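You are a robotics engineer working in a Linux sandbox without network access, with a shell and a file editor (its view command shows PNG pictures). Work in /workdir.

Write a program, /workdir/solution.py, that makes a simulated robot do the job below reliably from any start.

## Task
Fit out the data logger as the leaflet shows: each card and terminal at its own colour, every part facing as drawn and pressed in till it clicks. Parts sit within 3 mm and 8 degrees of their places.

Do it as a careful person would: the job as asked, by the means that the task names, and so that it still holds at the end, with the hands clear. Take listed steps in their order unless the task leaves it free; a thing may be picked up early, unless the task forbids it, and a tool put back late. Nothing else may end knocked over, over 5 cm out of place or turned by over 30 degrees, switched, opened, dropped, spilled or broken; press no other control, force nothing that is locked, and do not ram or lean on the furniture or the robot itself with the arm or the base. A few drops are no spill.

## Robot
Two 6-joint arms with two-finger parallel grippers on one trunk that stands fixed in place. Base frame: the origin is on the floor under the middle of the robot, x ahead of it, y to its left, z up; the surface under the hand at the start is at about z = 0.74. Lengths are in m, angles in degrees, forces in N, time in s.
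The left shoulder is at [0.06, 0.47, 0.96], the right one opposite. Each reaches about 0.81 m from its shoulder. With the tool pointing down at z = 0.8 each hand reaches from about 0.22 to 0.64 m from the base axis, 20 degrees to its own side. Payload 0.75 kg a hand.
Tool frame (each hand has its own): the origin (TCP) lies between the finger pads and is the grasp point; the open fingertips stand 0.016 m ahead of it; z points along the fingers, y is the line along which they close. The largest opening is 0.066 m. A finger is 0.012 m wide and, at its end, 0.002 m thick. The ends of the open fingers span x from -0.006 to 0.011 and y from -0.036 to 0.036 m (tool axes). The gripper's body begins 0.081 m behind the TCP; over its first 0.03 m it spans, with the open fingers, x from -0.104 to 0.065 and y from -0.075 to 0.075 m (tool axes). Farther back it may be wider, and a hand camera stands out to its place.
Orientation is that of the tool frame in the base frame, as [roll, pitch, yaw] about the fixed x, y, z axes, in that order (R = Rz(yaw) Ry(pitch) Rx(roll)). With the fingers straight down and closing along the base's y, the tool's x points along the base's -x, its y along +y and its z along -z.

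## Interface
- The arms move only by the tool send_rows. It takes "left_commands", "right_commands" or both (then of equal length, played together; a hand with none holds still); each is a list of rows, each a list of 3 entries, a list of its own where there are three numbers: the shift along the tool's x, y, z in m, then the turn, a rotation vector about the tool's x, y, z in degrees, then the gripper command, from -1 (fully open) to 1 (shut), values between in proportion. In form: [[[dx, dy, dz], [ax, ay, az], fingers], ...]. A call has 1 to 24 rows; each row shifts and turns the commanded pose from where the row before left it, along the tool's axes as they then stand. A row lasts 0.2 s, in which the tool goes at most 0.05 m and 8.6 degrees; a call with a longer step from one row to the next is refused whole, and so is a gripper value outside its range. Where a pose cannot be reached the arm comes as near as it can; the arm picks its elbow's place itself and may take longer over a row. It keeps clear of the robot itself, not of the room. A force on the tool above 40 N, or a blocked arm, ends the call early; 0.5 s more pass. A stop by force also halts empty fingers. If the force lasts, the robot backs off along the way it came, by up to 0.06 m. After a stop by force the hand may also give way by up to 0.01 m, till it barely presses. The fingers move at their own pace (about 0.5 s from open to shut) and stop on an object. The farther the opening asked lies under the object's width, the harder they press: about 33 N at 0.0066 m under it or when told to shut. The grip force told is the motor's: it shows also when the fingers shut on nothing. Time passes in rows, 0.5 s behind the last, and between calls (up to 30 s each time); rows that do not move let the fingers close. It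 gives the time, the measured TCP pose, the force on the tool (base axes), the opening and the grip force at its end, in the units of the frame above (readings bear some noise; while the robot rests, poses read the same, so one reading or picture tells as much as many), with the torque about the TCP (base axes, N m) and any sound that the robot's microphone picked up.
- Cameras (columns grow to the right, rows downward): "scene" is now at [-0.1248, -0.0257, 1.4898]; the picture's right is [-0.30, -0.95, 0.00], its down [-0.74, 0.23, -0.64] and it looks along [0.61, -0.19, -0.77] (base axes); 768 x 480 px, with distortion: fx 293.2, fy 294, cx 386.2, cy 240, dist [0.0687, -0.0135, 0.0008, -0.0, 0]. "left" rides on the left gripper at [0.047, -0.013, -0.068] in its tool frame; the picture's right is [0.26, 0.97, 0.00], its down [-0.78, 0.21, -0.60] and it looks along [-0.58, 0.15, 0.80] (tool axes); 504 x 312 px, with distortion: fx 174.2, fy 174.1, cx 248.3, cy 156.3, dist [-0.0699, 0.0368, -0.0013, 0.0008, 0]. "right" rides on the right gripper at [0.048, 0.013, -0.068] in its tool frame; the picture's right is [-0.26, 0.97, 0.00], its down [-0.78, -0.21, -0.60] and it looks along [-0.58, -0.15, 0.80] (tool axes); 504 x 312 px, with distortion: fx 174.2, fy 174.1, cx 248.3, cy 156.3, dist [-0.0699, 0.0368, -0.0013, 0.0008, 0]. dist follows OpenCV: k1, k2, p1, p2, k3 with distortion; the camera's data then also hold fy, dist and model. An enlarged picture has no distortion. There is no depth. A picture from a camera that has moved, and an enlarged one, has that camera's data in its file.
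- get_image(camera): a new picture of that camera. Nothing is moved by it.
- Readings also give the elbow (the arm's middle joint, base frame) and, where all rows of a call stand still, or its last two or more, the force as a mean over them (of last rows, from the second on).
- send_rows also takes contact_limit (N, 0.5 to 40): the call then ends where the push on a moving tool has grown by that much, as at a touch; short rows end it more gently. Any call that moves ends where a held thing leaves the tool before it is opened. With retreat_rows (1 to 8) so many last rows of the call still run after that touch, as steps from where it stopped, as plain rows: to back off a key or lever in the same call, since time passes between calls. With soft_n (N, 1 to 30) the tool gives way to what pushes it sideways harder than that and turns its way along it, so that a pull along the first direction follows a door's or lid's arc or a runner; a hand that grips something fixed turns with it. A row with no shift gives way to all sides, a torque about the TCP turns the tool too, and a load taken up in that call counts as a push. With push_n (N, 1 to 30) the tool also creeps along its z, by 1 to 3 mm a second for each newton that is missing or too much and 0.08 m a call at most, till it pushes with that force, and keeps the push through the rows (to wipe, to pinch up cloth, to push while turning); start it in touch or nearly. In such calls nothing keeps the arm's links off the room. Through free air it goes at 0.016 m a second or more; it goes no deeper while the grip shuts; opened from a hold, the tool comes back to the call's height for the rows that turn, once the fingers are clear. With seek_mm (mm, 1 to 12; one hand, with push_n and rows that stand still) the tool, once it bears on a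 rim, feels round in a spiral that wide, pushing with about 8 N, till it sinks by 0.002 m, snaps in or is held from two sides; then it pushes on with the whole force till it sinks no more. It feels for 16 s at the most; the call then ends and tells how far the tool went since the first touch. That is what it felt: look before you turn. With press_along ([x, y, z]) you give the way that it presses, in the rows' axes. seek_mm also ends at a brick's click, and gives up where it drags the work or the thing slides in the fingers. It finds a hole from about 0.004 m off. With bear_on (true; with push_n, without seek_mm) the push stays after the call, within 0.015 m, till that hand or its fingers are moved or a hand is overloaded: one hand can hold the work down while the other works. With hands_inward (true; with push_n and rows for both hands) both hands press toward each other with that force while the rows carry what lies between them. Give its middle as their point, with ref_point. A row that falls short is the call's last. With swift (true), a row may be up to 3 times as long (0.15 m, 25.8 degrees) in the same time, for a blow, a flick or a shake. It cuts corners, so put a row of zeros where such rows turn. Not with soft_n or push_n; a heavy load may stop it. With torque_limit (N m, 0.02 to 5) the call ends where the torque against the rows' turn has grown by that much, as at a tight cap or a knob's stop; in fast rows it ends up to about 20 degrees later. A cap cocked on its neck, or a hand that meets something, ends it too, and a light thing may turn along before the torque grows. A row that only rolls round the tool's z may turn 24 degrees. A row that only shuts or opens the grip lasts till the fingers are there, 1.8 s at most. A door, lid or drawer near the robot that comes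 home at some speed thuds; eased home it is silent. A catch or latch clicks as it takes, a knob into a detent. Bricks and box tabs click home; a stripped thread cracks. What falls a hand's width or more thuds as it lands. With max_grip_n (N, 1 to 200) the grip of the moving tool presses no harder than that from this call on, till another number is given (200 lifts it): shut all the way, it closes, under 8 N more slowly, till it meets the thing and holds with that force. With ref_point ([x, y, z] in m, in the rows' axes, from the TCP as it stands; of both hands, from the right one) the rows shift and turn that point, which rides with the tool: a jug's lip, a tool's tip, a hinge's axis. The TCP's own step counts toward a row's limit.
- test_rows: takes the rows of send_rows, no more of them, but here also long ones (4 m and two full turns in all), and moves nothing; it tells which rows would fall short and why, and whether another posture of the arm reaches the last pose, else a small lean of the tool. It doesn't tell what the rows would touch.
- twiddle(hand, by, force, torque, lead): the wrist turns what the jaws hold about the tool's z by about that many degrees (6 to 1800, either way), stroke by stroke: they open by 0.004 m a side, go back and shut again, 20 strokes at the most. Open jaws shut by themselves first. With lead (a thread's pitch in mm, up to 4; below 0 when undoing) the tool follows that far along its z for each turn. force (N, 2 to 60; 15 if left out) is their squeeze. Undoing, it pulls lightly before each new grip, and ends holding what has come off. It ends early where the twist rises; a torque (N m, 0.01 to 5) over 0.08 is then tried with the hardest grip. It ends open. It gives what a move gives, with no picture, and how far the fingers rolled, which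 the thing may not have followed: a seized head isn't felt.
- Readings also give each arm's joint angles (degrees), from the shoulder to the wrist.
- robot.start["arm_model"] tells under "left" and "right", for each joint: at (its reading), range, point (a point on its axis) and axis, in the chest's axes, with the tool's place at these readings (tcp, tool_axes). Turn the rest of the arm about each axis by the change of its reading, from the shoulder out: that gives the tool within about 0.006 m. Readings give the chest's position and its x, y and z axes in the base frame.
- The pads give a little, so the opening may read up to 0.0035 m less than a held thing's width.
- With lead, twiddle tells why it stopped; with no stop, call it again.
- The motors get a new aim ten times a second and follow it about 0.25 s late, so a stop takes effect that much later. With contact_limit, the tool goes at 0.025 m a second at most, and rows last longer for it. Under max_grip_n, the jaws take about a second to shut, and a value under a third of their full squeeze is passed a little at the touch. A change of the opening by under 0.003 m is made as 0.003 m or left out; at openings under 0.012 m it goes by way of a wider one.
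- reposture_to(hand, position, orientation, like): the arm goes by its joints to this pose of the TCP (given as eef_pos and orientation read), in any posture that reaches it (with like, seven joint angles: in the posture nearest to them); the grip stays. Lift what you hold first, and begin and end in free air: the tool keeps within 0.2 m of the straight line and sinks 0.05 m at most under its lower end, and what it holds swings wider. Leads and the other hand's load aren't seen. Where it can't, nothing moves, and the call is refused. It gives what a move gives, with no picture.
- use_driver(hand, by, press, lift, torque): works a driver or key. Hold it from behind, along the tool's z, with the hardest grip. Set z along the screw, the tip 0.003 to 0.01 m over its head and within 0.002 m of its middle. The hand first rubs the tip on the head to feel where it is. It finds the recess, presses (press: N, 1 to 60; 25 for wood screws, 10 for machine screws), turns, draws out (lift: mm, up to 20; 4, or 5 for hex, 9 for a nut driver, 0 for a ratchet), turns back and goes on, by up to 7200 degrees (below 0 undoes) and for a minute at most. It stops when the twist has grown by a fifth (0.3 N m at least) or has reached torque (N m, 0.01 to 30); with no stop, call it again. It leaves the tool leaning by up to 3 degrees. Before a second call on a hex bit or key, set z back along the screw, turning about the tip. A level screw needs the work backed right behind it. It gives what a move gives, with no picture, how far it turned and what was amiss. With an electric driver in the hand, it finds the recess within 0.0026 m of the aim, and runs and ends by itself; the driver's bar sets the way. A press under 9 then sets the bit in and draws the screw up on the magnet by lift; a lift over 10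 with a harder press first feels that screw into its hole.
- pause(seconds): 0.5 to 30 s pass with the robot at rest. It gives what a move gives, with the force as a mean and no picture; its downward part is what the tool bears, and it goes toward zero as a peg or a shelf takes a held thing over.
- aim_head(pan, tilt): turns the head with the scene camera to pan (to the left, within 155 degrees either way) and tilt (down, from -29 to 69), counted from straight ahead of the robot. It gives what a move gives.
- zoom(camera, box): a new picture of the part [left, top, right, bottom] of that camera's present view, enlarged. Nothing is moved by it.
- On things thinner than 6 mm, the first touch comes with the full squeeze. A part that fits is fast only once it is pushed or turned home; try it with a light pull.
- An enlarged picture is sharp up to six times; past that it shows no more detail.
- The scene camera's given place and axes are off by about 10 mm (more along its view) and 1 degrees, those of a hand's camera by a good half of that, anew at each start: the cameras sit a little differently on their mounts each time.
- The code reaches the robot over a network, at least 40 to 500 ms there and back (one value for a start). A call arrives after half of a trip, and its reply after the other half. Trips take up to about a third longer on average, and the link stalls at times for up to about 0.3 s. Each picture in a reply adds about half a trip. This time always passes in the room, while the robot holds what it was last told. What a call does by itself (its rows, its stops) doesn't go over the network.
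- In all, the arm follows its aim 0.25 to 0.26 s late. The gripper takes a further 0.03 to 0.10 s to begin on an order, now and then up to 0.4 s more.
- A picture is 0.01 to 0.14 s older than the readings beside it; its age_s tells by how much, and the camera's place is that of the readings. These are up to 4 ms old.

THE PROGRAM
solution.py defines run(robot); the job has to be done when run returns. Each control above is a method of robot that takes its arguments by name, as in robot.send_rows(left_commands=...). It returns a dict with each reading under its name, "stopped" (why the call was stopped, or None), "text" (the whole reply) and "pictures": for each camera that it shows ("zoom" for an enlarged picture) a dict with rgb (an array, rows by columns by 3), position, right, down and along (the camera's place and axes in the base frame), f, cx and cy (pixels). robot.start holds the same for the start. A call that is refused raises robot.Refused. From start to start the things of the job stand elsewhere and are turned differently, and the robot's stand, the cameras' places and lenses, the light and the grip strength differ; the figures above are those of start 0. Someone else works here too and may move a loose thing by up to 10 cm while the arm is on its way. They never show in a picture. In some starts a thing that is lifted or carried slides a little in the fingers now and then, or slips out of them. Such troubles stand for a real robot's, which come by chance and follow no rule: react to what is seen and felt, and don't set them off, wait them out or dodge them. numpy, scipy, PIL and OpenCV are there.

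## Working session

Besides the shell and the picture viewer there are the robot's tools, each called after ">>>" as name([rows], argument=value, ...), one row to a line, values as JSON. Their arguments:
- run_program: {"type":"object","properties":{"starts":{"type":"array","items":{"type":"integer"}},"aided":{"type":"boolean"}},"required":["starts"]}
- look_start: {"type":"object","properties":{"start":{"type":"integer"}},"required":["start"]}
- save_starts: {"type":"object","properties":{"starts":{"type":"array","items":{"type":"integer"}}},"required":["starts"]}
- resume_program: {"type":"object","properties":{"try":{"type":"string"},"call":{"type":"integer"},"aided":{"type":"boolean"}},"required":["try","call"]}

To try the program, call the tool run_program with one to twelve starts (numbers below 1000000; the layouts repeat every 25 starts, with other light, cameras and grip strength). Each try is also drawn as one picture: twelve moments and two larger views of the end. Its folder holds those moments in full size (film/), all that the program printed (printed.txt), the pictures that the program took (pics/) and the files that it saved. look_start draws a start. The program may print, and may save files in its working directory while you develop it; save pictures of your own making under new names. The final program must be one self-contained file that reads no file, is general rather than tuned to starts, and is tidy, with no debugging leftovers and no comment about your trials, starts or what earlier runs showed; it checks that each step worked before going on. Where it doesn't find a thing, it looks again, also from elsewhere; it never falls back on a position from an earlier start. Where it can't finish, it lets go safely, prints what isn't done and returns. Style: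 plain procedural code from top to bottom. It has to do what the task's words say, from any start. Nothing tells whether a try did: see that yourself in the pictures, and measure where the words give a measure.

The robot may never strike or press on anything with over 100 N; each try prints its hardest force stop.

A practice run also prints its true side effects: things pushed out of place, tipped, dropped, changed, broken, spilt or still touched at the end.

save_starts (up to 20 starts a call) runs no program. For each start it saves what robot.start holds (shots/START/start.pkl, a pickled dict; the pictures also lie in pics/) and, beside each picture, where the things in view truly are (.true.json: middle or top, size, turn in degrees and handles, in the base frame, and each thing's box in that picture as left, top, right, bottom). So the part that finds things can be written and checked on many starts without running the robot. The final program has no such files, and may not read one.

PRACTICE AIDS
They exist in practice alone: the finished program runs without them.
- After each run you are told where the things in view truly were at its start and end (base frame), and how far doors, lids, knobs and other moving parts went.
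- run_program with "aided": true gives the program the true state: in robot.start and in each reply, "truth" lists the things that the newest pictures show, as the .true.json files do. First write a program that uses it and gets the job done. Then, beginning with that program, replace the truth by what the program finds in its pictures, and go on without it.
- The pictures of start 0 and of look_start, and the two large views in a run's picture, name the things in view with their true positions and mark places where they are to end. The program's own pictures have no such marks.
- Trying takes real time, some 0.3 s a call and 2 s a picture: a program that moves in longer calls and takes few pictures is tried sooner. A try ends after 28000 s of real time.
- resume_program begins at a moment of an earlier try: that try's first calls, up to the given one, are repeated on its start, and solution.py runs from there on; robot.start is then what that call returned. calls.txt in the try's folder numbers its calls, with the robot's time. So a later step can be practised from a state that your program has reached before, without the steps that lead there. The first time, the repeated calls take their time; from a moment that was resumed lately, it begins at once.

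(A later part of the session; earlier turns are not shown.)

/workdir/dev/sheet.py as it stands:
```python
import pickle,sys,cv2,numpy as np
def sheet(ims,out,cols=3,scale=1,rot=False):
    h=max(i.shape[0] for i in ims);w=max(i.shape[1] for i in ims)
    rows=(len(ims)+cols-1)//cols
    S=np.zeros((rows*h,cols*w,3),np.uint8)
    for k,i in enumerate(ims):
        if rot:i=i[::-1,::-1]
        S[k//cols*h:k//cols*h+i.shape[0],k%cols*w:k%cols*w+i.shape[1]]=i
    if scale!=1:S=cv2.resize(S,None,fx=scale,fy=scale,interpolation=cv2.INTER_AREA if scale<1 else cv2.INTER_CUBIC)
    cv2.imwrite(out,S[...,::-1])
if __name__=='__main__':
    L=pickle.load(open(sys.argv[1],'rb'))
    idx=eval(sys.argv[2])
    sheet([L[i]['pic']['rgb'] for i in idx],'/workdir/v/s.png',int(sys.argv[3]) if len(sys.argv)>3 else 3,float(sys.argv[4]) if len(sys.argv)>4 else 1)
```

```bash
cd /workdir; grep -v "travel\|raise" runs/021_start0/printed.txt | cut -c1-170 | sed -n 175,420p
```

```text
  heard snap
  stop: stopped in row 6 (left hand): it sank and bears again, or is held from two sides; the commanded pose is now the measured one [-3.5  0.9  4.3]
   [177]  bearings left [ 0.3 -0.3 -0.1 -0.   0.1 -0. ] 0.43 prior [0.8 0.8 1.1 0.3 0.3 0.2]
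   [178]  held [-0.3 -0.1 -0.1  1.3 -1.8  0.8] 0.75
  pushed 0.6 1.0 [ 1.1 -0.4  0.2] 1
== card retainer
   [179]   [180]  scores card retainer [0.77]
  found card retainer 0.77 [ 561.7 -315.6  753. ] [ -0.  -0. 149.] False inf
  plan card retainer 10.7 0.0 0 [320.   0. 740.]
   [181]  seen [ 2.5 -1.1 -0.5 -0.3  0.2 -0.1] [0.87]
  at grip [-1.2 -0.4 -1.2] [-0.3  0.5  0.1]
   [182]  held [-0.  -0.   0.2 -0.   0.   0.2] 0.84
  misfit 2.8 18.8 [ 0.8 -0.3 -0.1]
   [183]  held [ 0.  0. -0.  0. -0.  0.] 0.89
  misfit 2.4 0.2 [ 0.1  0.2 -0.1]
  down (np.float64(0.8318463566447337), np.float64(-0.6685071069507558)) [-3.9 -7.5 11.1]
   [184]   [185]  scores card retainer [0.7]
  found card retainer 0.7 [320.8   2.  746. ] [  1.   1. 180.] False inf
  plan card retainer 5.5 1.7 0 home
   [186]  seen [-3.1 -1.  -2.2  0.2 -0.7  0.7] [0.76]
  at grip [0.1 0.8 0.1] [0.1 0.1 0.6]
   [187]  bearings right [-2.   3.1 -2.8 -0.7  0.   0.2] 0.55 prior [5.6 5.1 8.7 1.3 1.7 1.4]
   [188]  held [-2.   0.1  0.6  0.3 -0.  -0.4] 0.8
  misfit 11.5 23.2 [-0.1 -0.7 -0.4]
   [189]  bearings right [ 0.4 -0.2  0.2 -0.1  0.1 -0.1] 0.61 prior [1.  0.9 1.4 0.3 0.3 0.3]
   [190]  held [-1.3 -0.1 -0.5  0.1 -9.5  1.1] 0.83
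  misfit 1.5 -2.7 [ 9.5  0.8 -0.3]
   [191]  bearings right [ 0.  -0.  -0.2 -0.2  0.1 -0.1] 0.59 prior [1.2 1.2 1.8 0.3 0.4 0.4]
   [192]  held [-0.5  0.  -0.4 -0.1 -4.3  0.1] 0.81
  misfit 2.6 -1.6 [ 4.9 -0.5 -0.4]
   [193]  bearings right [-0.1  0.4 -0.2  0.  -0.  -0. ] 0.56 prior [1.2 1.2 1.7 0.4 0.4 0.4]
   [194]  held [-0.6 -0.  -0.4  0.1 -5.3  0.2] 0.82
  misfit 2.6 -1.7 [ 5.5 -0.9 -0.6]
   [195]  bearings right [-0.1  0.1  0.3  0.1  0.   0. ] 0.58 prior [1.3 1.3 1.8 0.4 0.4 0.4]
   [196]  held [-0.7 -0.  -0.5  0.2 -7.  -0.2] 0.81
  misfit 3.9 -5.1 [ 7.7 -1.4 -1.1]
  stop: stopped in row 4 (right hand): the force on the tool passed its limit at 41 N (the readings are from after the stop); the commanded pose is now the measured one [
   [197]   [198]  scores card retainer [0.54]
   [199]   [200]   [201]   [202]   [203]   [204]   [205]   [206]   [207]   [208]   [209]   [210]   [211]   [212]   [213]   [214]   [215]   [216]   [217]   [218]   [219]  
  found card retainer 0.6 [416.1 -53.9 753.9] [-18.  -1. 179.] False inf
  plan card retainer 6.0 1.4 0 home
   [223]  bearings right [ 1.2  1.1  1.4  0.5  0.6 -0.4] 0.63 prior [4.4 4.2 4.3 0.9 0.9 1. ]
   [224]  seen [ 3.5  2.9  2.6 -2.5 -0.7 -0.7] [0.31]
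   [225]   [226]  scores card retainer [0.55]
   [227]   [228]   [229]   [230]   [231]   [232]   [233]   [234]   [235]   [236]   [237]   [238]   [239]   [240]   [241]   [242]   [243]   [244]   [245]   [246]   [247]  
  found card retainer 0.61 [415.9 -46.  754.2] [  1. -11.  -0.] False inf
  plan card retainer 5.9 1.9 0 home
   [251]  bearings right [ 0.1  0.2  0.8 -0.1  0.5 -0. ] 0.63 prior [3.5 2.7 3.9 0.7 0.9 0.9]
   [252]  seen [3.  1.6 6.6 2.6 3.  0.6] [0.36]
   [253]   [254]  scores card retainer [0.55]
   [255]   [256]   [257]   [258]   [259]   [260]   [261]   [262]   [263]   [264]   [265]   [266]   [267]   [268]   [269]   [270]   [271]   [272]   [273]   [274]   [275]  
  found card retainer 0.61 [416.3 -54.  753.6] [-18.  -0. 179.] False inf
  plan card retainer 6.3 1.6 0 home
   [279]  bearings right [ 0.8  0.4 -3.   0.1 -1.4  0.8] 0.71 prior [3.3 2.5 3.6 0.6 0.9 0.9]
   [280]  seen [-7.6 -0.1 -0.8 -0.1  3.5 -0.5] [0.4]
   [281]   [282]  scores card retainer [0.56]
   [283]   [284]   [285]   [286]   [287]   [288]   [289]   [290]   [291]   [292]   [293]   [294]   [295]   [296]   [297]   [298]   [299]   [300]   [301]   [302]   [303]  
  found card retainer 0.61 [414.8 -62.9 755.6] [-17.   3. 177.] False inf
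  plan card retainer 7.7 3.7 0 home
   [307]  bearings right [-1.2 -0.8  0.8  0.1  0.1 -0.3] 0.6 prior [3.3 2.5 3.5 0.7 0.8 0.9]
   [308]  seen [ 5.3 -2.3 -2.1 -4.2  2.6  0.1] [0.34]
   [309]   [310]  scores card retainer [0.57]
   [311]   [312]   [313]   [314]   [315]   [316]   [317]   [318]   [319]   [320]   [321]   [322]   [323]   [324]   [325]   [326]   [327]   [328]   [329]   [330]   [331]  
  found card retainer 0.6 [415.6 -55.7 754.6] [-18.   1. 178.] False inf
  plan card retainer 7.7 3.4 0 home
   [335]  bearings right [ 1.4  0.3 -0.7  0.1 -0.2  0.4] 0.66 prior [3.2 2.5 3.4 0.6 0.8 0.8]
   [336]  seen [5.5 1.2 0.1 0.6 0.9 0.5] [0.7]
  at grip [-1.4 -0.6 -1.1] [-0.6  0.4 -0. ]
  width 0.0
   [337]   [338]  scores card retainer [0.55]
   [339]   [340]   [341]   [342]   [343]   [344]   [345]   [346]   [347]   [348]   [349]   [350]   [351]   [352]   [353]   [354]   [355]   [356]   [357]   [358]   [359]  
  found card retainer 0.61 [416.2 -53.9 753.7] [-18.   0. 179.] False inf
  plan card retainer 9.0 1.8 0 home
   [363]  bearings left [ 0.2 -0.1 -0.5  0.2 -0.4 -0.1] 0.57 prior [3.9 3.4 4.7 0.9 1.  1. ]
   [364]  seen [ 3.2 -0.8 -0.7  3.9  3.1  1.8] [0.44]
   [365]   [366]  scores card retainer [0.55]
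   [367]   [368]   [369]   [370]   [371]   [372]   [373]   [374]   [375]   [376]   [377]   [378]   [379]   [380]   [381]   [382]   [383]   [384]   [385]   [386]   [387]  
  found card retainer 0.62 [416.  -53.9 754. ] [ -0. -11.  -1.] False inf
  plan card retainer 6.0 1.5 0 home
   [391]  bearings right [ 0.1 -0.1  0.   0.   0.1  0. ] 0.68 prior [3.5 2.7 3.7 0.7 0.9 0.9]
   [392]  seen [ 4.9 -0.4  0.6  0.2  0.8  0.2] [0.69]
  at grip [-0.9 -0.5 -1.7] [-0.4  0.1 -0. ]
  width 0.0
   [393]   [394]  scores card retainer [0.55]
   [395]   [396]   [397]   [398]   [399]   [400]   [401]   [402]   [403]   [404]   [405]   [406]   [407]   [408]   [409]   [410]   [411]   [412]   [413]   [414]   [415]  
  found card retainer 0.61 [415.7 -55.7 754.6] [-17.   1. 178.] False inf
  plan card retainer 9.8 5.8 0 home
   [419]  bearings right [-1.8 -0.1  0.1 -0.2  0.2 -0.5] 0.6 prior [3.6 2.8 3.9 0.8 0.9 0.9]
   [420]  seen [ 5.2  2.5  5.3 -1.   1.1  0.1] [0.34]
   [421]   [422]  scores card retainer [0.55]
   [423]   [424]   [425]   [426]   [427]   [428]   [429]   [430]   [431]   [432]   [433]   [434]   [435]   [436]   [437]   [438]   [439]   [440]   [441]   [442]   [443]  
  found card retainer 0.61 [414.9 -62.9 755.7] [-18.   3. 177.] False inf
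  plan card retainer 9.5 5.3 0 home
   [447]  bearings right [ 1.   0.1  0.1 -0.  -0.3  0.5] 0.64 prior [3.1 2.5 3.5 0.6 0.8 0.8]
   [448]  seen [ 6.2 -1.6 -1.2 -1.1  1.7  0.9] [0.64]
  at grip [0.  0.1 0.3] [-0.3  0.2 -0.1]
  width 0.0
   [449]   [450]  scores card retainer [0.54]
   [451]   [452]   [453]   [454]   [455]   [456]   [457]   [458]   [459]   [460]   [461]   [462]   [463]   [464]   [465]   [466]   [467]   [468]   [469]   [470]   [471]  
  found card retainer 0.6 [415.9 -53.9 754.3] [-18.   1. 178.] False inf
  plan card retainer 10.9 0.1 0 [ 340. -150.  740.]
   [475]  bearings right [ 2.1 -0.2 -0.2  0.3 -1.8 -0.8] 0.61 prior [5.  4.5 4.4 1.  1.3 1.1]
   [476]  seen [-6.7 -0.9 -1.3 -1.7 -1.8  0.2] [0.48]
  at grip [-0.2 -1.  -1.5] [-0.   0.2  0.2]
  width 0.0
== radio module
   [477]   [478]  scores radio module [0.73]
  found radio module 0.73 [ 531.1 -185.   760.3] [ -40. -102.  102.] False inf
  plan radio module 2.2 1.1 0 home
   [479]  bearings right [1.6 0.1 4.7 0.3 0.3 0.1] 0.51 prior [4.  4.2 4.4 0.9 0.8 1. ]
   [480]  seen [ 0.2 -1.  -0.7 -0.1  0.1 -0.9] [0.69]
  at grip [ 0.1 -0.3 -0.9] [ 0.1  0.4 -0.1]
   [481]  bearings right [-0.8  2.8  0.5  0.4  0.2  0.3] 0.59 prior [3.3 3.4 4.3 0.8 0.9 0.8]
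   [482]  held [ 0.9 -0.1  1.3  0.3  2.7  0.5] 0.6
  misfit 1.6 20.6 [ 1.3  0.2 -0.5]
   [483]  bearings right [-0.  -0.4 -0.3  0.2 -0.2 -0. ] 0.6 prior [0.8 0.7 0.9 0.3 0.3 0.3]
   [484]  held [-0.   0.   0.1  0.1  0.1 -0.1] 0.61
  misfit 1.3 2.4 [-0.1  0.1  0. ]
  heard snap
  stop: stopped in row 6 (right hand): it sank and bears again, or is held from two sides; the commanded pose is now the measured one [-4.3 -1.6  0.1]
   [485]  bearings right [ 0.3  0.   0.1  0.2 -0.   0. ] 0.58 prior [0.9 0.8 1.1 0.3 0.3 0.3]
   [486]  held [-0.  -0.  -0.3  0.8 -1.9  0.4] 0.62
  pushed 0.2 1.1 [-0.3  0.5  0.1] 1
== two way terminal
   [487]   [488]  scores two way terminal [0.74]
    twins [  8.8  -0.1   0.  -15.9]
  found two way terminal 0.74 [ 266.2 -135.3  746.4] [  2. -90.   2.] False 8.8
  plan two way terminal 11.9 3.1 -15 [324. -70. 748.]
   [489]   [490]   [491]   [492]  seen [ 0.2 -0.2  0.5 -1.2 -0.4 -0.1] [0.89 0.4  0.6  0.6 ]
    twins [  8.8 -24.    0.  -40.3]
  at grip [ 0.5 -0.1 -0.1] [-0.1  0.  -0. ]
  stop: stopped in row 16 (right hand): the held thing left the tool; the commanded pose is now the measured one [-0.7 -2.6 -0.5]
  scores two way terminal []
   [493]   [494]   [495]   [496]   [497]   [498]   [499]   [500]  scores two way terminal [0.83 0.56 0.75 0.57]
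    twins [0.  0.  3.9 8.2]
  found two way terminal 0.83 [ 300.6 -106.3  747.9] [ 62. -80. -80.] False 4.3
   [501]   [502]   [503]   [504]  seen [ 1.9 -3.4 -1.   0.5  0.6 -0.9] [0.69 0.4  0.32 0.51]
    twins [16.2 -2.5 -4.4  0. ]
  plan two way terminal 8.2 0.3 0 [324. -70. 748.]
   [505]   [506]   [507]   [508]  seen [ 1.4 -1.4  0.7 -1.   0.9  0.7] [0.74 0.7  0.36 0.52]
    twins [16.2 -2.5 -4.4  0. ]
  at grip [ 1.2  0.5 -1.2] [-0.1 -0.1  0.4]
   [509]  held [-1.9 -0.1  2.2  0.4  2.1  0.8] 0.61
  misfit 1.4 12.3 [-2.2  0.7 -0.9]
   [510]  held [ 0.  -0.  -0.  -0.   0.   0.1] 0.64
  misfit 1.7 -0.7 [-2.3  1.2 -0.5]
  down (np.float64(1.8917049126321095), np.float64(0.6337129209907744)) [-2.9 -4.9  8.8]
   [511]   [512]  scores two way terminal [0.83]
    twins [ 8.  -4.4  0.  -3.7]
  found two way terminal 0.83 [330.6 -58.6 747.7] [ 28. 111. 111.] False 8.0
  plan two way terminal 2.7 1.5 0 home
   [513]   [514]   [515]   [516]  seen [-0.4 -2.1 -0.1  0.8  0.5  0.3] [0.71 0.44 0.35 0.53]
    twins [ 23.4 -16.2   0.   -3.7]
  at grip [ 0.3  1.1 -2.1] [ 0.2 -0.3 -0.2]
   [517]  bearings left [-1.1  1.6 -1.2  1.   0.2  0.5] 0.43 prior [5.4 4.7 7.  1.1 1.4 1.3]
   [518]  held [ 2.  -0.  -1.1 -0.2  1.2  0. ] 0.69
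  misfit 3.3 26.3 [-1.8  0.2 -0.3]
   [519]  bearings left [ 0.   0.2 -0.4  0.  -0.1 -0.1] 0.47 prior [0.8 0.7 0.9 0.2 0.3 0.3]
   [520]  held [ 0.3 -0.1 -0.6  0.   0.2 -0.1] 0.72
  misfit 1.8 0.7 [-0.   0.3  0. ]
  heard snap
  stop: stopped in row 6 (left hand): it sank and bears again, or is held from two sides; the commanded pose is now the measured one [-1.4  2.3  2.1]
   [521]  bearings left [ 0.1  0.2  0.   0.  -0.   0. ] 0.48 prior [0.9 0.8 1.1 0.2 0.3 0.3]
   [522]  held [ 0.  -0.  -0.3 -0.1 -0.8  0.1] 0.7
  pushed 1.1 4.0 [-1.6  0.   1.1] 1
== three way terminal
   [523]   [524]  scores three way terminal [0.79]
    twins [  0.  -21.3   0.  -20.9   0.  -21.  -18.  -38.6]
  found three way terminal 0.79 [ 427.8 -152.5  754. ] [ 40. -84.  40.] False 0.0
   [525]  bearings right [ 0.   0.7 -0.6  0.  -0.3  0.1] 0.64 prior [6.5 6.3 6.1 1.3 1.4 1.6]
   [526]   [527]   [528]   [529]  seen [-0.1 -1.5  0.   3.3 -0.6  1.4] [0.63 0.75 0.41 0.4 ]
    twins [  0.  -45.5   0.  -45.6 -18.  -63.4 -24.7 -69.2]
   [530]   [531]   [532]   [533]  seen [-0.3 -1.7  1.2 -3.7  0.4 -1.5] [0.7  0.7  0.35 0.37]
    twins [ -19.6  -85.3    0.   -67.4  -18.   -85.1  -51.5 -116.7]
  plan three way terminal 11.8 0.8 0 [346. 140. 751.]
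   [534]   [535]   [536]   [537]  seen [ 0.5 -1.4  1.6  1.4 -0.3  0.8] [0.8  0.73 0.57 0.56]
    twins [   0.  -103.5  -18.  -121.4  -51.5 -152.6  -19.6 -120.9]
  at grip [-0.5 -0.8 -1.6] [-0.1  0.4  0.1]
   [538]  held [-0.3 -0.   0.3  0.6 -0.6  0.7] 0.8
  misfit 3.8 9.6 [ 0.6 -0.6 -1.7]
   [539]  held [-0.  -0.  -0.1  0.4 -0.8  0. ] 0.82
  misfit 1.7 -4.0 [-0.2 -0.8 -0.6]
  down (np.float64(0.898261209863978), np.float64(10.010334688022567)) [-1.6 -3.3  1.5]
   [540]   [541]  scores three way terminal [0.76]
    twins [  8.   -6.8   0.   -7.    0.   -6.1 -14.4 -21.7]
  found three way terminal 0.76 [336.5 152.4 751.5] [  30. -111. -111.] False 8.0
  plan three way terminal 3.6 1.4 0 home
   [542]   [543]   [544]   [545]  seen [ 3.4 -0.9 -1.5 -0.5  0.2  0.8] [0.77 0.78 0.62 0.75]
    twins [  8.   -6.8   0.   -7.    0.   -6.1 -50.7 -58.1]
  at grip [-0.5 -0.1 -2.1] [ 0.6  0.4 -0.4]
   [546]  bearings left [ 0.2 -1.2  2.2 -0.4 -0.4  0. ] 0.45 prior [4.4 3.5 6.  0.8 1.2 1. ]
   [547]  held [ 1.5  0.1 -1.  -0.8 -1.5  1.3] 0.71
  misfit 6.5 15.3 [-0.3 -0.7 -0.4]
   [548]  bearings left [ 0.3  0.1 -0.1 -0.   0.2 -0. ] 0.46 prior [0.7 0.6 0.9 0.3 0.3 0.2]
   [549]  held [ 0.1 -0.1 -0.4  0.1  1.4 -0.5] 0.73
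  misfit 0.8 0.8 [1.4 0.2 0.3]
  stop: None [ 0.1 -1.  10.3]
   [550]  bearings left [ 0.5  0.2  0.  -0.2  0.1  0.2] 0.44 prior [1.1 1.  1.5 0.3 0.4 0.3]
   [551]  held [-0.  -0.  -0.1  0.5  0.1 -0.6] 0.66
  pushed 6.9 7.2 [-0.5 -0.2  4.8] 0
   [552]  held [ 0.  -0.  -0.1 -0.1 -0.1 -0.1] 0.73
  misfit 71.3 -13.4 [ 6.9  8.1 -3.9]
   [553]  bearings left [-0.4 -0.2  0.2  0.1 -0.1 -0.2] 0.45 prior [1.8 1.5 2.5 0.4 0.5 0.4]
   [554]  held [-0.  -0.  -0.1  0.1 -0.1  0. ] 0.71
  misfit 1.1 1.0 [0.  0.4 0.1]
  heard snap
  stop: stopped in row 6 (left hand): it sank and bears again, or is held from two sides; the commanded pose is now the measured one [-4.2  4.  -0.1]
   [555]  bearings left [0.7 0.3 0.2 0.1 0.2 0.1] 0.47 prior [1.2 1.1 1.6 0.3 0.4 0.3]
   [556]  held [-0.5  0.  -0.3  0.6  0.2 -0.5] 0.73
  pushed 0.9 -0.3 [-3.1 -2.4  1.9] 1
== four way terminal
   [557]   [558]  scores four way terminal [0.67]
    twins [  0.  -27.  -15.3 -41.5]
  found four way terminal 0.67 [ 441.6 -283.4  754.4] [101. -37. 105.] False 15.3
  plan four way terminal 6.8 0.7 0 [330. -60. 740.]
   [559]   [560]   [561]   [562]  seen [ 0.4 -1.6  1.2  1.1  0.5  0.4] [0.8  0.48 0.57 0.45]
    twins [  0.  -68.7 -15.3 -83. ]
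  at grip [ 0.   0.4 -0.4] [0.1 0.  0.4]
   [563]  held [-0.2  0.   1.1  0.1 -3.2  0.2] 0.63
  misfit 2.3 13.9 [-1.4 -3.1 -0.9]
   [564]  held [-0.4 -0.   0.9  0.5  2.   0.4] 0.7
  misfit 0.9 -1.2 [-0.2  1.1 -1.7]
  down (np.float64(0.989144843317714), np.float64(1.4670712904231777)) [-4.8 -9.  12.3]
   [565]   [566]  scores four way terminal [0.57]
   [567]   [568]   [569]   [570]   [571]   [572]   [573]   [574]   [575]   [576]   [577]   [578]   [579]   [580]   [581]   [582]   [583]   [584]   [585]   [586]   [587]  
    twins [31.8 -9.4  0.  -7.1]
  found four way terminal 0.57 [329.9 -57.7 751.6] [ -1.   1. 150.] False 31.8
  plan four way terminal 0.2 0.1 0 home
   [591]   [592]   [593]   [594]  seen [  1.9  -9.2 -19.   -1.4  -0.    0.1] [0.7  0.75 0.34 0.3 ]
    twins [0. 0. 0. 0.]
   [595]   [596]  scores four way terminal [0.48]
   [597]   [598]   [599]   [600]   [601]   [602]   [603]   [604]   [605]   [606]   [607]   [608]   [609]   [610]   [611]   [612]   [613]   [614]   [615]   [616]   [617]  
    twins [ 0.  -6.3  0.  -3.4]
  found four way terminal 0.48 [324.9 -60.1 755.6] [ 25. 109. 111.] False 0.0
   [621]   [622]   [623]   [624]  seen [-1.1  3.4 -3.8  2.5 -1.3  3.4] [0.34 0.44 0.43 0.5 ]
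    twins [-13.8 -14.8   0.    2.6]
   [625]   [626]   [627]   [628]  seen [ 2.9 -2.5 -1.   2.7 -1.2 -3.2] [0.22 0.27 0.27 0.54]
    twins [-32.4 -27.2  -6.3   0. ]
  plan four way terminal 7.1 0.9 0 [320.   0. 740.]
   [629]   [630]   [631]   [632]  seen [ 5.  -1.8 -3.8 -3.2  5.3 -0.4] [0.3  0.56 0.26 0.17]
    twins [  0.   -7.1  36.3 -13.7]
   [633]   [634]  scores four way terminal [0.52]
   [635]   [636]   [637]   [638]   [639]   [640]   [641]   [642]   [643]   [644]   [645]   [646]   [647]   [648]   [649]   [650]   [651]   [652]   [653]   [654]   [655]  
    twins [ 8.2 -3.6  0.  -4.5]
  found four way terminal 0.56 [328.  -57.3 752. ] [  7.   1. 150.] False 8.2
  plan four way terminal 0.3 0.1 0 home
```

```bash
cd /workdir; grep -v "travel\|raise" runs/021_start0/printed.txt | cut -c1-150 | sed -n 421,480p; cat src/build.sh; cat dev/show.py; ls runs/021_start0 runs/021_start0/film; du -sh runs/021_start0/*
```

```text
   [659]   [660]   [661]   [662]  seen [ 3.1 -2.6  1.3 -0.1 -3.7  0.4] [0.71 0.68 0.5  0.4 ]
    twins [ 69.2  -0.9 -12.7  -4.5]
  at grip [-0.2  0.3 -1.2] [-1.7  1.4  0.6]
   [663]  bearings right [ 1.1 -0.7  1.  -0.4  0.7 -0.3] 0.53 prior [ 8.3  8.6 10.5  2.   2.   2. ]
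   [664]  held [-2.2  0.   0.6  0.9  1.9 -0.3] 0.54
   [665]  held [-2.2 -0.   0.6  0.7  1.8 -0.5] 0.53
  misfit 1.3 20.4 [-0.6  1.2  0.3]
   [666]  bearings right [-0.3 -0.  -0.1  0.   0.   0. ] 0.49 prior [0.7 0.8 0.9 0.3 0.3 0.2]
   [667]  held [ 0.  -0.  -0.1  0.2  0.   0.1] 0.52
   [668]  held [ 0.  -0.  -0.1 -0.   0.  -0. ] 0.52
  misfit 0.8 -0.8 [-1.4  1.3 -0.6]
  heard snap
  stop: stopped in row 6 (right hand): it sank and bears again, or is held from two sides; the commanded pose is now the measured one [-3.9 -3.1  1.5]
   [669]  bearings right [-0.   0.   0.3 -0.1  0.  -0. ] 0.49 prior [0.8 0.8 0.9 0.3 0.3 0.3]
   [670]  held [ 0.3  0.  -0.5 -0.2 -0.4  0.2] 0.46
   [671]  held [ 0.  -0.  -0.2 -0.2 -0.6  0.2] 0.48
  pushed 0.3 0.2 [-0.3  0.1 -0.3] 1
Not done: memory card, processor card, card retainer
cpu 443 pictures 344
                                                                                                                                                      
#!/bin/bash
# build.sh [job file]: dev build;  build.sh final: tidy build
cd /workdir/src
cat [a-f]_*.py > ../dev/lib.py
if [ "$1" = final ]; then cat [a-g]_*.py | grep -v '#D$' > ../solution.py
else cat [a-f]_*.py ${1:-g_job.py} dbg.py > ../solution.py; fi
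python3 -c "import ast;ast.parse(open('/workdir/solution.py').read())"
import pickle,sys,glob,cv2,numpy as np
from sheet import sheet
def load(run):
    d=pickle.load(open(glob.glob(f'/workdir/runs/{int(run):03d}_*/log.pkl')[0],'rb'))
    for v in d['VIEWS'].values():v['rgb']=cv2.imdecode(v['rgb'],1)
    return d
def tile(d,i,scale=1.0,first=False):
    l=d['LOG'][i];out=[]
    for v in l['views']:
        im=d['VIEWS'][v['id']]['rgb'];s=scale*504/im.shape[1]*1.3
        im=cv2.resize(im,None,fx=s,fy=s,interpolation=cv2.INTER_CUBIC)
        for key,col in(('uv0',(0,255,255)),('uv',(255,0,255)))[0 if first else 1:]:
            for u,w in (v[key]+.5)*s-.5:cv2.circle(im,(int(u*16),int(w*16)),10,col,-1,cv2.LINE_AA,4)
        cv2.putText(im,f"{i} {l['by']} {l['r']['score']:.2f}",(4,16),0,.5,(255,255,0),1,cv2.LINE_AA);out.append(im)
    return out
if __name__=='__main__':
    d=load(sys.argv[1]);idx=eval(sys.argv[2]);cols=int(sys.argv[3]) if len(sys.argv)>3 else 3
    sheet(sum((tile(d,i,float(sys.argv[4]) if len(sys.argv)>4 else 1,len(sys.argv)>5) for i in idx),[]),'/workdir/v/s.png',cols)
runs/021_start0:
calls.txt
film
film.png
log.pkl
pics
printed.txt
solution.py

runs/021_start0/film:
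00_0s.png
01_68s.png
02_130s.png
03_192s.png
04_299s.png
05_457s.png
06_694s.png
07_918s.png
08_1130s.png
09_1321s.png
10_1633s.png
11_1961s.png
24K	runs/021_start0/calls.txt
2.4M	runs/021_start0/film
1.3M	runs/021_start0/film.png
38M	runs/021_start0/log.pkl
108M	runs/021_start0/pics
44K	runs/021_start0/printed.txt
72K	runs/021_start0/solution.py
```

```bash
cd /workdir/dev; python3 show.py 21 "[188,189,190,192,194,196]" 3 0.9; grep -n "" ../runs/021_start0/calls.txt | sed -n 1,5p
```

```text
1:1 1.5 s reposture_to
2:2 1.7 s zoom
3:3 3.5 s reposture_to
4:4 3.7 s zoom
5:5 5.3 s aim_head
```

View /workdir/v/s.png

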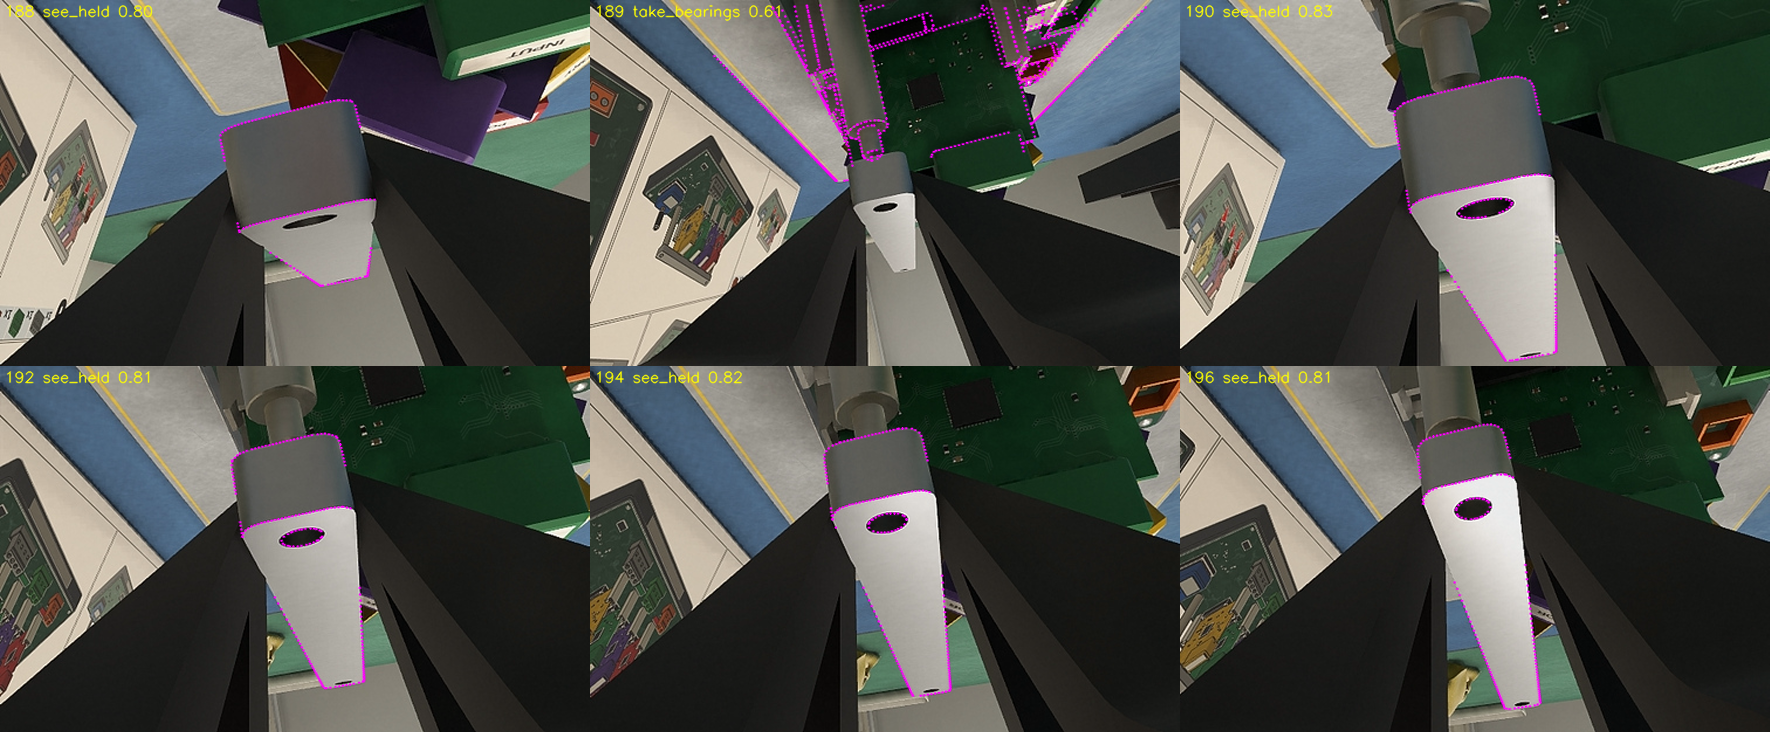

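```bash
cd /workdir; grep -v "raise\|scores\|bearings" runs/021_start0/printed.txt | cut -c1-200 | sed -e 's/the commanded pose is now the measured one//' | sed -n 14,175p
```

```text
    twins [  0.  -13.5  -7.8 -22.1]
  found four way terminal 0.65 [ 441.1 -285.4  754.7] [101. -37. 105.] False 7.8
  travel left [  46.   23.   92.  -41.   29. -124.] lift 0 short 0
  travel left [ -2. -23. 119.  -3.  82.  -1.] lift 0 short 0
  travel right [  46.   23.   92.  -41.   29. -124.] lift 0 short 0
  travel right [ -0. -19. 115.  -1.  85.  -3.] lift 0 short 0
== memory card
  found memory card 0.62 [542.4 169.7 795.6] [-0.  0. -0.] True inf
  plan memory card 10.7 1.2 0 [564. -19. 770.]
  travel left [ 46.  29. 104. -79.  31. -72.] lift 5 short 0
   [61]  seen [-1.1  0.1  2.   0.4  0.5  0. ] [0.78]
  at grip [-0.7  1.5 -3.2] [0.4 0.5 0.1]
  travel left [  58.   56.   44.  -49.   57. -105.] lift 10 short 0
   [63]  held [ 1.  -0.1  0.6 -0.6  1.3 -0.4] 0.8
  misfit 3.4 22.8 [-1.  -1.2 -0.3]
   [65]  held [ 0.1 -0.  -0.3 -0.1 -0.4 -0.1] 0.73
  misfit 3.0 -0.4 [ 0.3  0.6 -0.1]
   [67]  held [ 0.  -0.2 -0.4  0.2 -0.8  0.6] 0.73
  misfit 1.8 -1.8 [ 0.7  1.4 -0.3]
  stop: stopped in row 6 (left hand): it sank and bears again, or is held from two sides;  [-2.1  2.7  0.4]
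   [69]  held [ 0.4 -0.3 -0.2  1.2  2.8  0.5] 0.68
  pushed 1.0 18.4 [ 2.5 -3.9 -0.8] 0
  travel left [ -2. -23. 119.  -2.  82.  -2.] lift 5 short 0
== input card
  found input card 0.6 [541.1  89.9 796.5] [ 1. -0.  0.] True inf
  plan input card 10.0 2.6 0 home
  travel left [25. 43. 79. 63. 51. 75.] lift 0 short 0
   [97]  seen [ 0.2 -0.   0.4 -1.2  0.4 -0.4] [0.69]
  at grip [ 0.2  0.  -0.2] [ 0.1  0.2 -0.3]
  travel left [ 36.  60.  37.  49.  56. 106.] lift 10 short 0
   [99]  held [ 0.2 -0.   0.4  1.4  8.5 -0.7] 0.62
  misfit 9.7 19.4 [-8.   0.3  1.4]
   [101]  held [ 0.1 -0.1 -0.2  1.1  0.   0.4] 0.67
  misfit 2.3 -1.4 [-1.2 -2.   0.8]
   [103]  held [ 0.1 -0.  -0.3  0.1 -0.1  0.2] 0.63
  misfit 2.6 -4.3 [-0.8 -1.9  0.9]
   [105]  held [-0.2  0.1  0.4  0.2  0.3 -0.1] 0.64
  misfit 1.3 -0.3 [-1.5 -1.6  1.4]
  stop: stopped in row 6 (left hand): it sank and bears again, or is held from two sides;  [-8.4  6.5 -1.6]
   [107]  held [ 0.2 -0.1 -0.5 -0.6 -2.   0.2] 0.7
  pushed 0.9 6.0 [-0.4 -2.  -0.2] 0
  travel left [ -2. -23. 119.  -3.  82.  -2.] lift 0 short 0
  found input card 0.62 [558.6 -46.5 823.9] [ 0. -2. -1.] True inf
  travel right [  43.   48.   52.   -9.   52. -166.] lift 0 short 0
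  heard snap
  stop: None [ 0.   0.7 22.7]
  travel right [  0. -19. 115.  -1.  85.  -2.] lift 0 short 0
== processor card
  found processor card 0.72 [542.4 209.9 796.2] [-0. -0. -1.] True inf
  plan processor card 3.9 1.2 0 home
  travel left [ 42.  25. 111. -86.  27. -67.] lift 5 short 0
   [114]  seen [-0.7 -0.2  1.1  0.2  0.3  0.3] [0.79]
  at grip [ 0.1  0.  -1. ] [0.  0.3 0. ]
  travel left [  58.   56.   43.  -49.   57. -105.] lift 5 short 0
   [116]  held [ 1.5 -0.2  0.6 -0.2  2.  -0.1] 0.75
  misfit 7.8 37.0 [-0.8 -3.3 -0.6]
  stop: stopped in row 3 (left hand): the force on the tool passed its limit at 40 N (the readings are from after the stop);  [-3.8  5.1  1.4]
   [118]  held [ 3.4  0.1 -2.3 -1.2  2.1 -1.1] 0.75
  misfit 9.6 -10.8 [-1.9 -0.7 -0.1]
   [120]  held [ 0.1 -0.  -0.5 -0.   0.1 -0.4] 0.76
  misfit 7.7 0.9 [-2.2 -0.9 -1.2]
   [122]  held [-0.2  0.1 -0.1 -1.2 -1.  -2.2] 0.76
  misfit 7.4 0.5 [-4.5  0.2 -1.3]
   [124]  held [ 0.2  0.2 -0.4 -1.7 -1.  -3.8] 0.71
  misfit 6.5 -0.4 [-6.2  0.1 -1.1]
  stop: stopped in row 6 (left hand): it sank and bears again, or is held from two sides;  [-0.7  0.5 -0.3]
   [126]  held [ 1.2  0.1 -0.5  1.2  1.2  3.8] 0.74
  pushed 10.5 23.3 [ 2.2 -3.4 -2.9] 0
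   [128]  held [ 0.2 -0.3 -0.   1.6  1.3  2. ] 0.76
  misfit 27.1 -10.5 [-0.5  1.5 -1.6]
   [130]  held [-0.  -0.2 -0.2  0.7 -0.3  0.6] 0.75
  misfit 8.3 -0.3 [ 0.2  0.3 -0.7]
   [132]  held [-0.1  0.  -0.1 -0.7 -0.3 -1.4] 0.75
  misfit 5.7 0.1 [-1.5  0.5  0.9]
   [134]  held [-0.1  0.2 -0.1 -1.4 -0.2 -2. ] 0.74
  misfit 4.9 -2.7 [-2.3 -0.1  0. ]
   [136]  held [ 0.3  0.2 -0.1 -2.7  1.6 -2. ] 0.75
  misfit 4.8 0.2 [-3.7 -1.5 -0.8]
  stop: None [-5.5  1.6  9.1]
   [138]  held [ 1.3  0.1 -1.1 -0.2 -1.2 -1.3] 0.74
  pushed 4.4 24.7 [-0.4  0.2  1.6] 0
  travel left [ -3. -23. 120.  -2.  82.  -2.] lift 0 short 0
  found processor card 0.55 [669.7 -57.9 751.3] [  2. 124. 120.] False inf
  plan processor card inf inf 0 home
== power card
  found power card 0.67 [540.9 131.9 796.9] [ 0.  0. -1.] True inf
  plan power card 2.1 0.7 0 home
  travel left [ 47.  33.  92. -57.  34. -94.] lift 5 short 0
   [156]  seen [ 0.7 -2.3  0.4  0.1 -0.2  0.2] [0.64]
  at grip [-1.   0.7 -1.9] [0.4 0.5 0.2]
  travel left [  54.   52.   49.  -42.   56. -111.] lift 5 short 0
   [158]  held [ 0.7 -0.3  0.5 -0.2  0.6 -0.2] 0.74
  misfit 1.9 25.2 [-0.6 -0.5 -0.2]
   [160]  held [-0.3  0.1  0.6  0.2 -0.9  0.3] 0.73
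  misfit 2.2 -2.8 [1.1 1.4 0.3]
   [162]  held [ 0.  -0.  -0.1 -0.1  0.  -0.1] 0.75
  misfit 1.9 -0.6 [0.9 0.9 0.4]
  stop: stopped in row 6 (left hand): it sank and bears again, or is held from two sides;  [-3.8  6.   0. ]
   [164]  held [-0.1  0.  -0.  -0.1 -1.1 -0.1] 0.76
  pushed 16.9 14.8 [-1.5 -1.  -0. ] 0
   [166]  held [-0.1  0.1  0.3 -0.   0.  -0.1] 0.76
  misfit 21.7 -4.4 [-2.6 -2.1  0.4]
   [168]  held [-0.1  0.   0.2  0.1 -0.1  0.2] 0.74
  misfit 0.8 -1.0 [0.3 0.2 0.3]
  stop: stopped in row 6 (left hand): it sank and bears again, or is held from two sides;  [-4.3  4.   2.3]
   [170]  held [ 0.9  0.3 -0.8  0.6  9.5  0.2] 0.66
  pushed 11.8 -4.8 [ -2.2 -12.4   2.7] 0
   [172]  held [ 0.5 -0.3 -1.5 -0.2  0.1 -0.2] 0.7
  misfit 16.4 -20.8 [ -3.1 -13.4   2.1]
   [174]  held [ 0.1 -0.1 -0.2 -0.2  0.1  0.1] 0.65
  misfit 3.1 0.5 [-1.9 -3.1 -0.8]
   [176]  held [ 0.2 -0.1 -0.8  0.  -0.5 -0.1] 0.72
  misfit 2.0 0.7 [-1.3 -0.8 -0.5]
  heard snap
  stop: stopped in row 6 (left hand): it sank and bears again, or is held from two sides;  [-3.5  0.9  4.3]
   [178]  held [-0.3 -0.1 -0.1  1.3 -1.8  0.8] 0.75
  pushed 0.6 1.0 [ 1.1 -0.4  0.2] 1
  travel left [ -3. -23. 119.  -2.  82.  -2.] lift 0 short 0
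== card retainer
  found card retainer 0.77 [ 561.7 -315.6  753. ] [ -0.  -0. 149.] False inf
  plan card retainer 10.7 0.0 0 [320.   0. 740.]
  travel right [ 18.  46.  68.  -1.  68. 137.] lift 5 short 0
   [181]  seen [ 2.5 -1.1 -0.5 -0.3  0.2 -0.1] [0.87]
  at grip [-1.2 -0.4 -1.2] [-0.3  0.5  0.1]
  travel right [ 61.  50.  63.  -1.  69. 149.] lift 10 short 0
   [182]  held [-0.  -0.   0.2 -0.   0.   0.2] 0.84
  misfit 2.8 18.8 [ 0.8 -0.3 -0.1]
   [183]  held [ 0.  0. -0.  0. -0.  0.] 0.89
  misfit 2.4 0.2 [ 0.1  0.2 -0.1]
  down (np.float64(0.8318463566447337), np.float64(-0.6685071069507558)) [-3.9 -7.5 11.1]
  travel right [  0. -19. 115.  -1.  85.  -2.] lift 5 short 0
  found card retainer 0.7 [320.8   2.  746. ] [  1.   1. 180.] False inf
  plan card retainer 5.5 1.7 0 home
  travel right [  46.   32.  113.   94.   34. -131.] lift 0 short 0
   [186]  seen [-3.1 -1.  -2.2  0.2 -0.7  0.7] [0.76]
  at grip [0.1 0.8 0.1] [0.1 0.1 0.6]
  travel right [ 24.  58.  41.  47.  67. -82.] lift 5 short 0
   [188]  held [-2.   0.1  0.6  0.3 -0.  -0.4] 0.8
  misfit 11.5 23.2 [-0.1 -0.7 -0.4]
   [190]  held [-1.3 -0.1 -0.5  0.1 -9.5  1.1] 0.83
  misfit 1.5 -2.7 [ 9.5  0.8 -0.3]
   [192]  held [-0.5  0.  -0.4 -0.1 -4.3  0.1] 0.81
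  misfit 2.6 -1.6 [ 4.9 -0.5 -0.4]
   [194]  held [-0.6 -0.  -0.4  0.1 -5.3  0.2] 0.82
  misfit 2.6 -1.7 [ 5.5 -0.9 -0.6]
   [196]  held [-0.7 -0.  -0.5  0.2 -7.  -0.2] 0.81
  misfit 3.9 -5.1 [ 7.7 -1.4 -1.1]
  stop: stopped in row 4 (right hand): the force on the tool passed its limit at 41 N (the readings are from after the stop);  [11.7  7.2  2.8]
  travel right [  1. -19. 115.  -2.  85.  -1.] lift 0 short 0
  found card retainer 0.6 [416.1 -53.9 753.9] [-18.  -1. 179.] False inf
  plan card retainer 6.0 1.4 0 home
  travel right [  35.   34.  108.   89.   35. -142.] lift 0 short 0
   [224]  seen [ 3.5  2.9  2.6 -2.5 -0.7 -0.7] [0.31]
  travel right [  1. -19. 115.  -2.  86.  -1.] lift 0 short 0
  found card retainer 0.61 [415.9 -46.  754.2] [  1. -11.  -0.] False inf
  plan card retainer 5.9 1.9 0 home
  travel right [  34.   34.  108.   90.   36. -142.] lift 0 short 0
   [252]  seen [3.  1.6 6.6 2.6 3.  0.6] [0.36]
  travel right [  1. -18. 114.  -2.  86.  -0.] lift 0 short 0
  found card retainer 0.61 [416.3 -54.  753.6] [-18.  -0. 179.] False inf
  plan card retainer 6.3 1.6 0 home
  travel right [ 35.  32. 108.  78.  31.  50.] lift 0 short 0
```

```bash
cd /workdir/dev; python3 show.py 21 "[489,509,520,547,591,592,659,667,565]" 3 0.9; grep -A14 "pushed 6.9 7.2" ../runs/021_start0/printed.txt | cut -c1-150; grep -n "scores memory" ../runs/021_start0/printed.txt | sed 's/\[[0-9]*\]//g' | cut -c1-300 | tr -s ' '
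```

```text
  pushed 6.9 7.2 [-0.5 -0.2  4.8] 0
    raise [486.7 -20.8 804.7] [ 5.6 -5.1 -3.5]
    raise [484.5 -16.9 804.9] [ 6.4 -5.4 -4.3]
    raise [482.4 -13.6 805.1] [ 4.3 -4.7 -2.4]
    raise [479.3 -10.1 804.3] [ 5.1 -6.  -4.6]
    raise [476.6  -6.  801.8] [ 4.3 -3.6 -3.6]
    raise [473.9  -2.2 801.1] [ 6.6 -5.4 -4.2]
    raise [471.6   1.7 801.1] [ 6.2 -6.2 -3.4]
    raise [469.1   5.7 800.6] [ 2.1 -2.6 -3.8]
    raise [467.1  10.2 799.8] [ 3.8 -3.  -3.2]
    raise [464.3  14.9 799. ] [ 2.5 -3.  -4.4]
    raise [461.   19.2 799.7] [ 5.3 -4.5 -3.7]
    raise [457.8  24.8 798.9] [ 2.5 -1.9 -3.2]
   [552]  held [ 0.  -0.  -0.1 -0.1 -0.1 -0.1] 0.73
  misfit 71.3 -13.4 [ 6.9  8.1 -3.9]
4: scores memory card 
5: scores memory card [0.62]
41: scores memory card [0.62]
67: scores memory card [0.11]
68: scores memory card [0. 0. 0. 0. 0.12 0. 0. 0. 0. 0.25 0. ]
```

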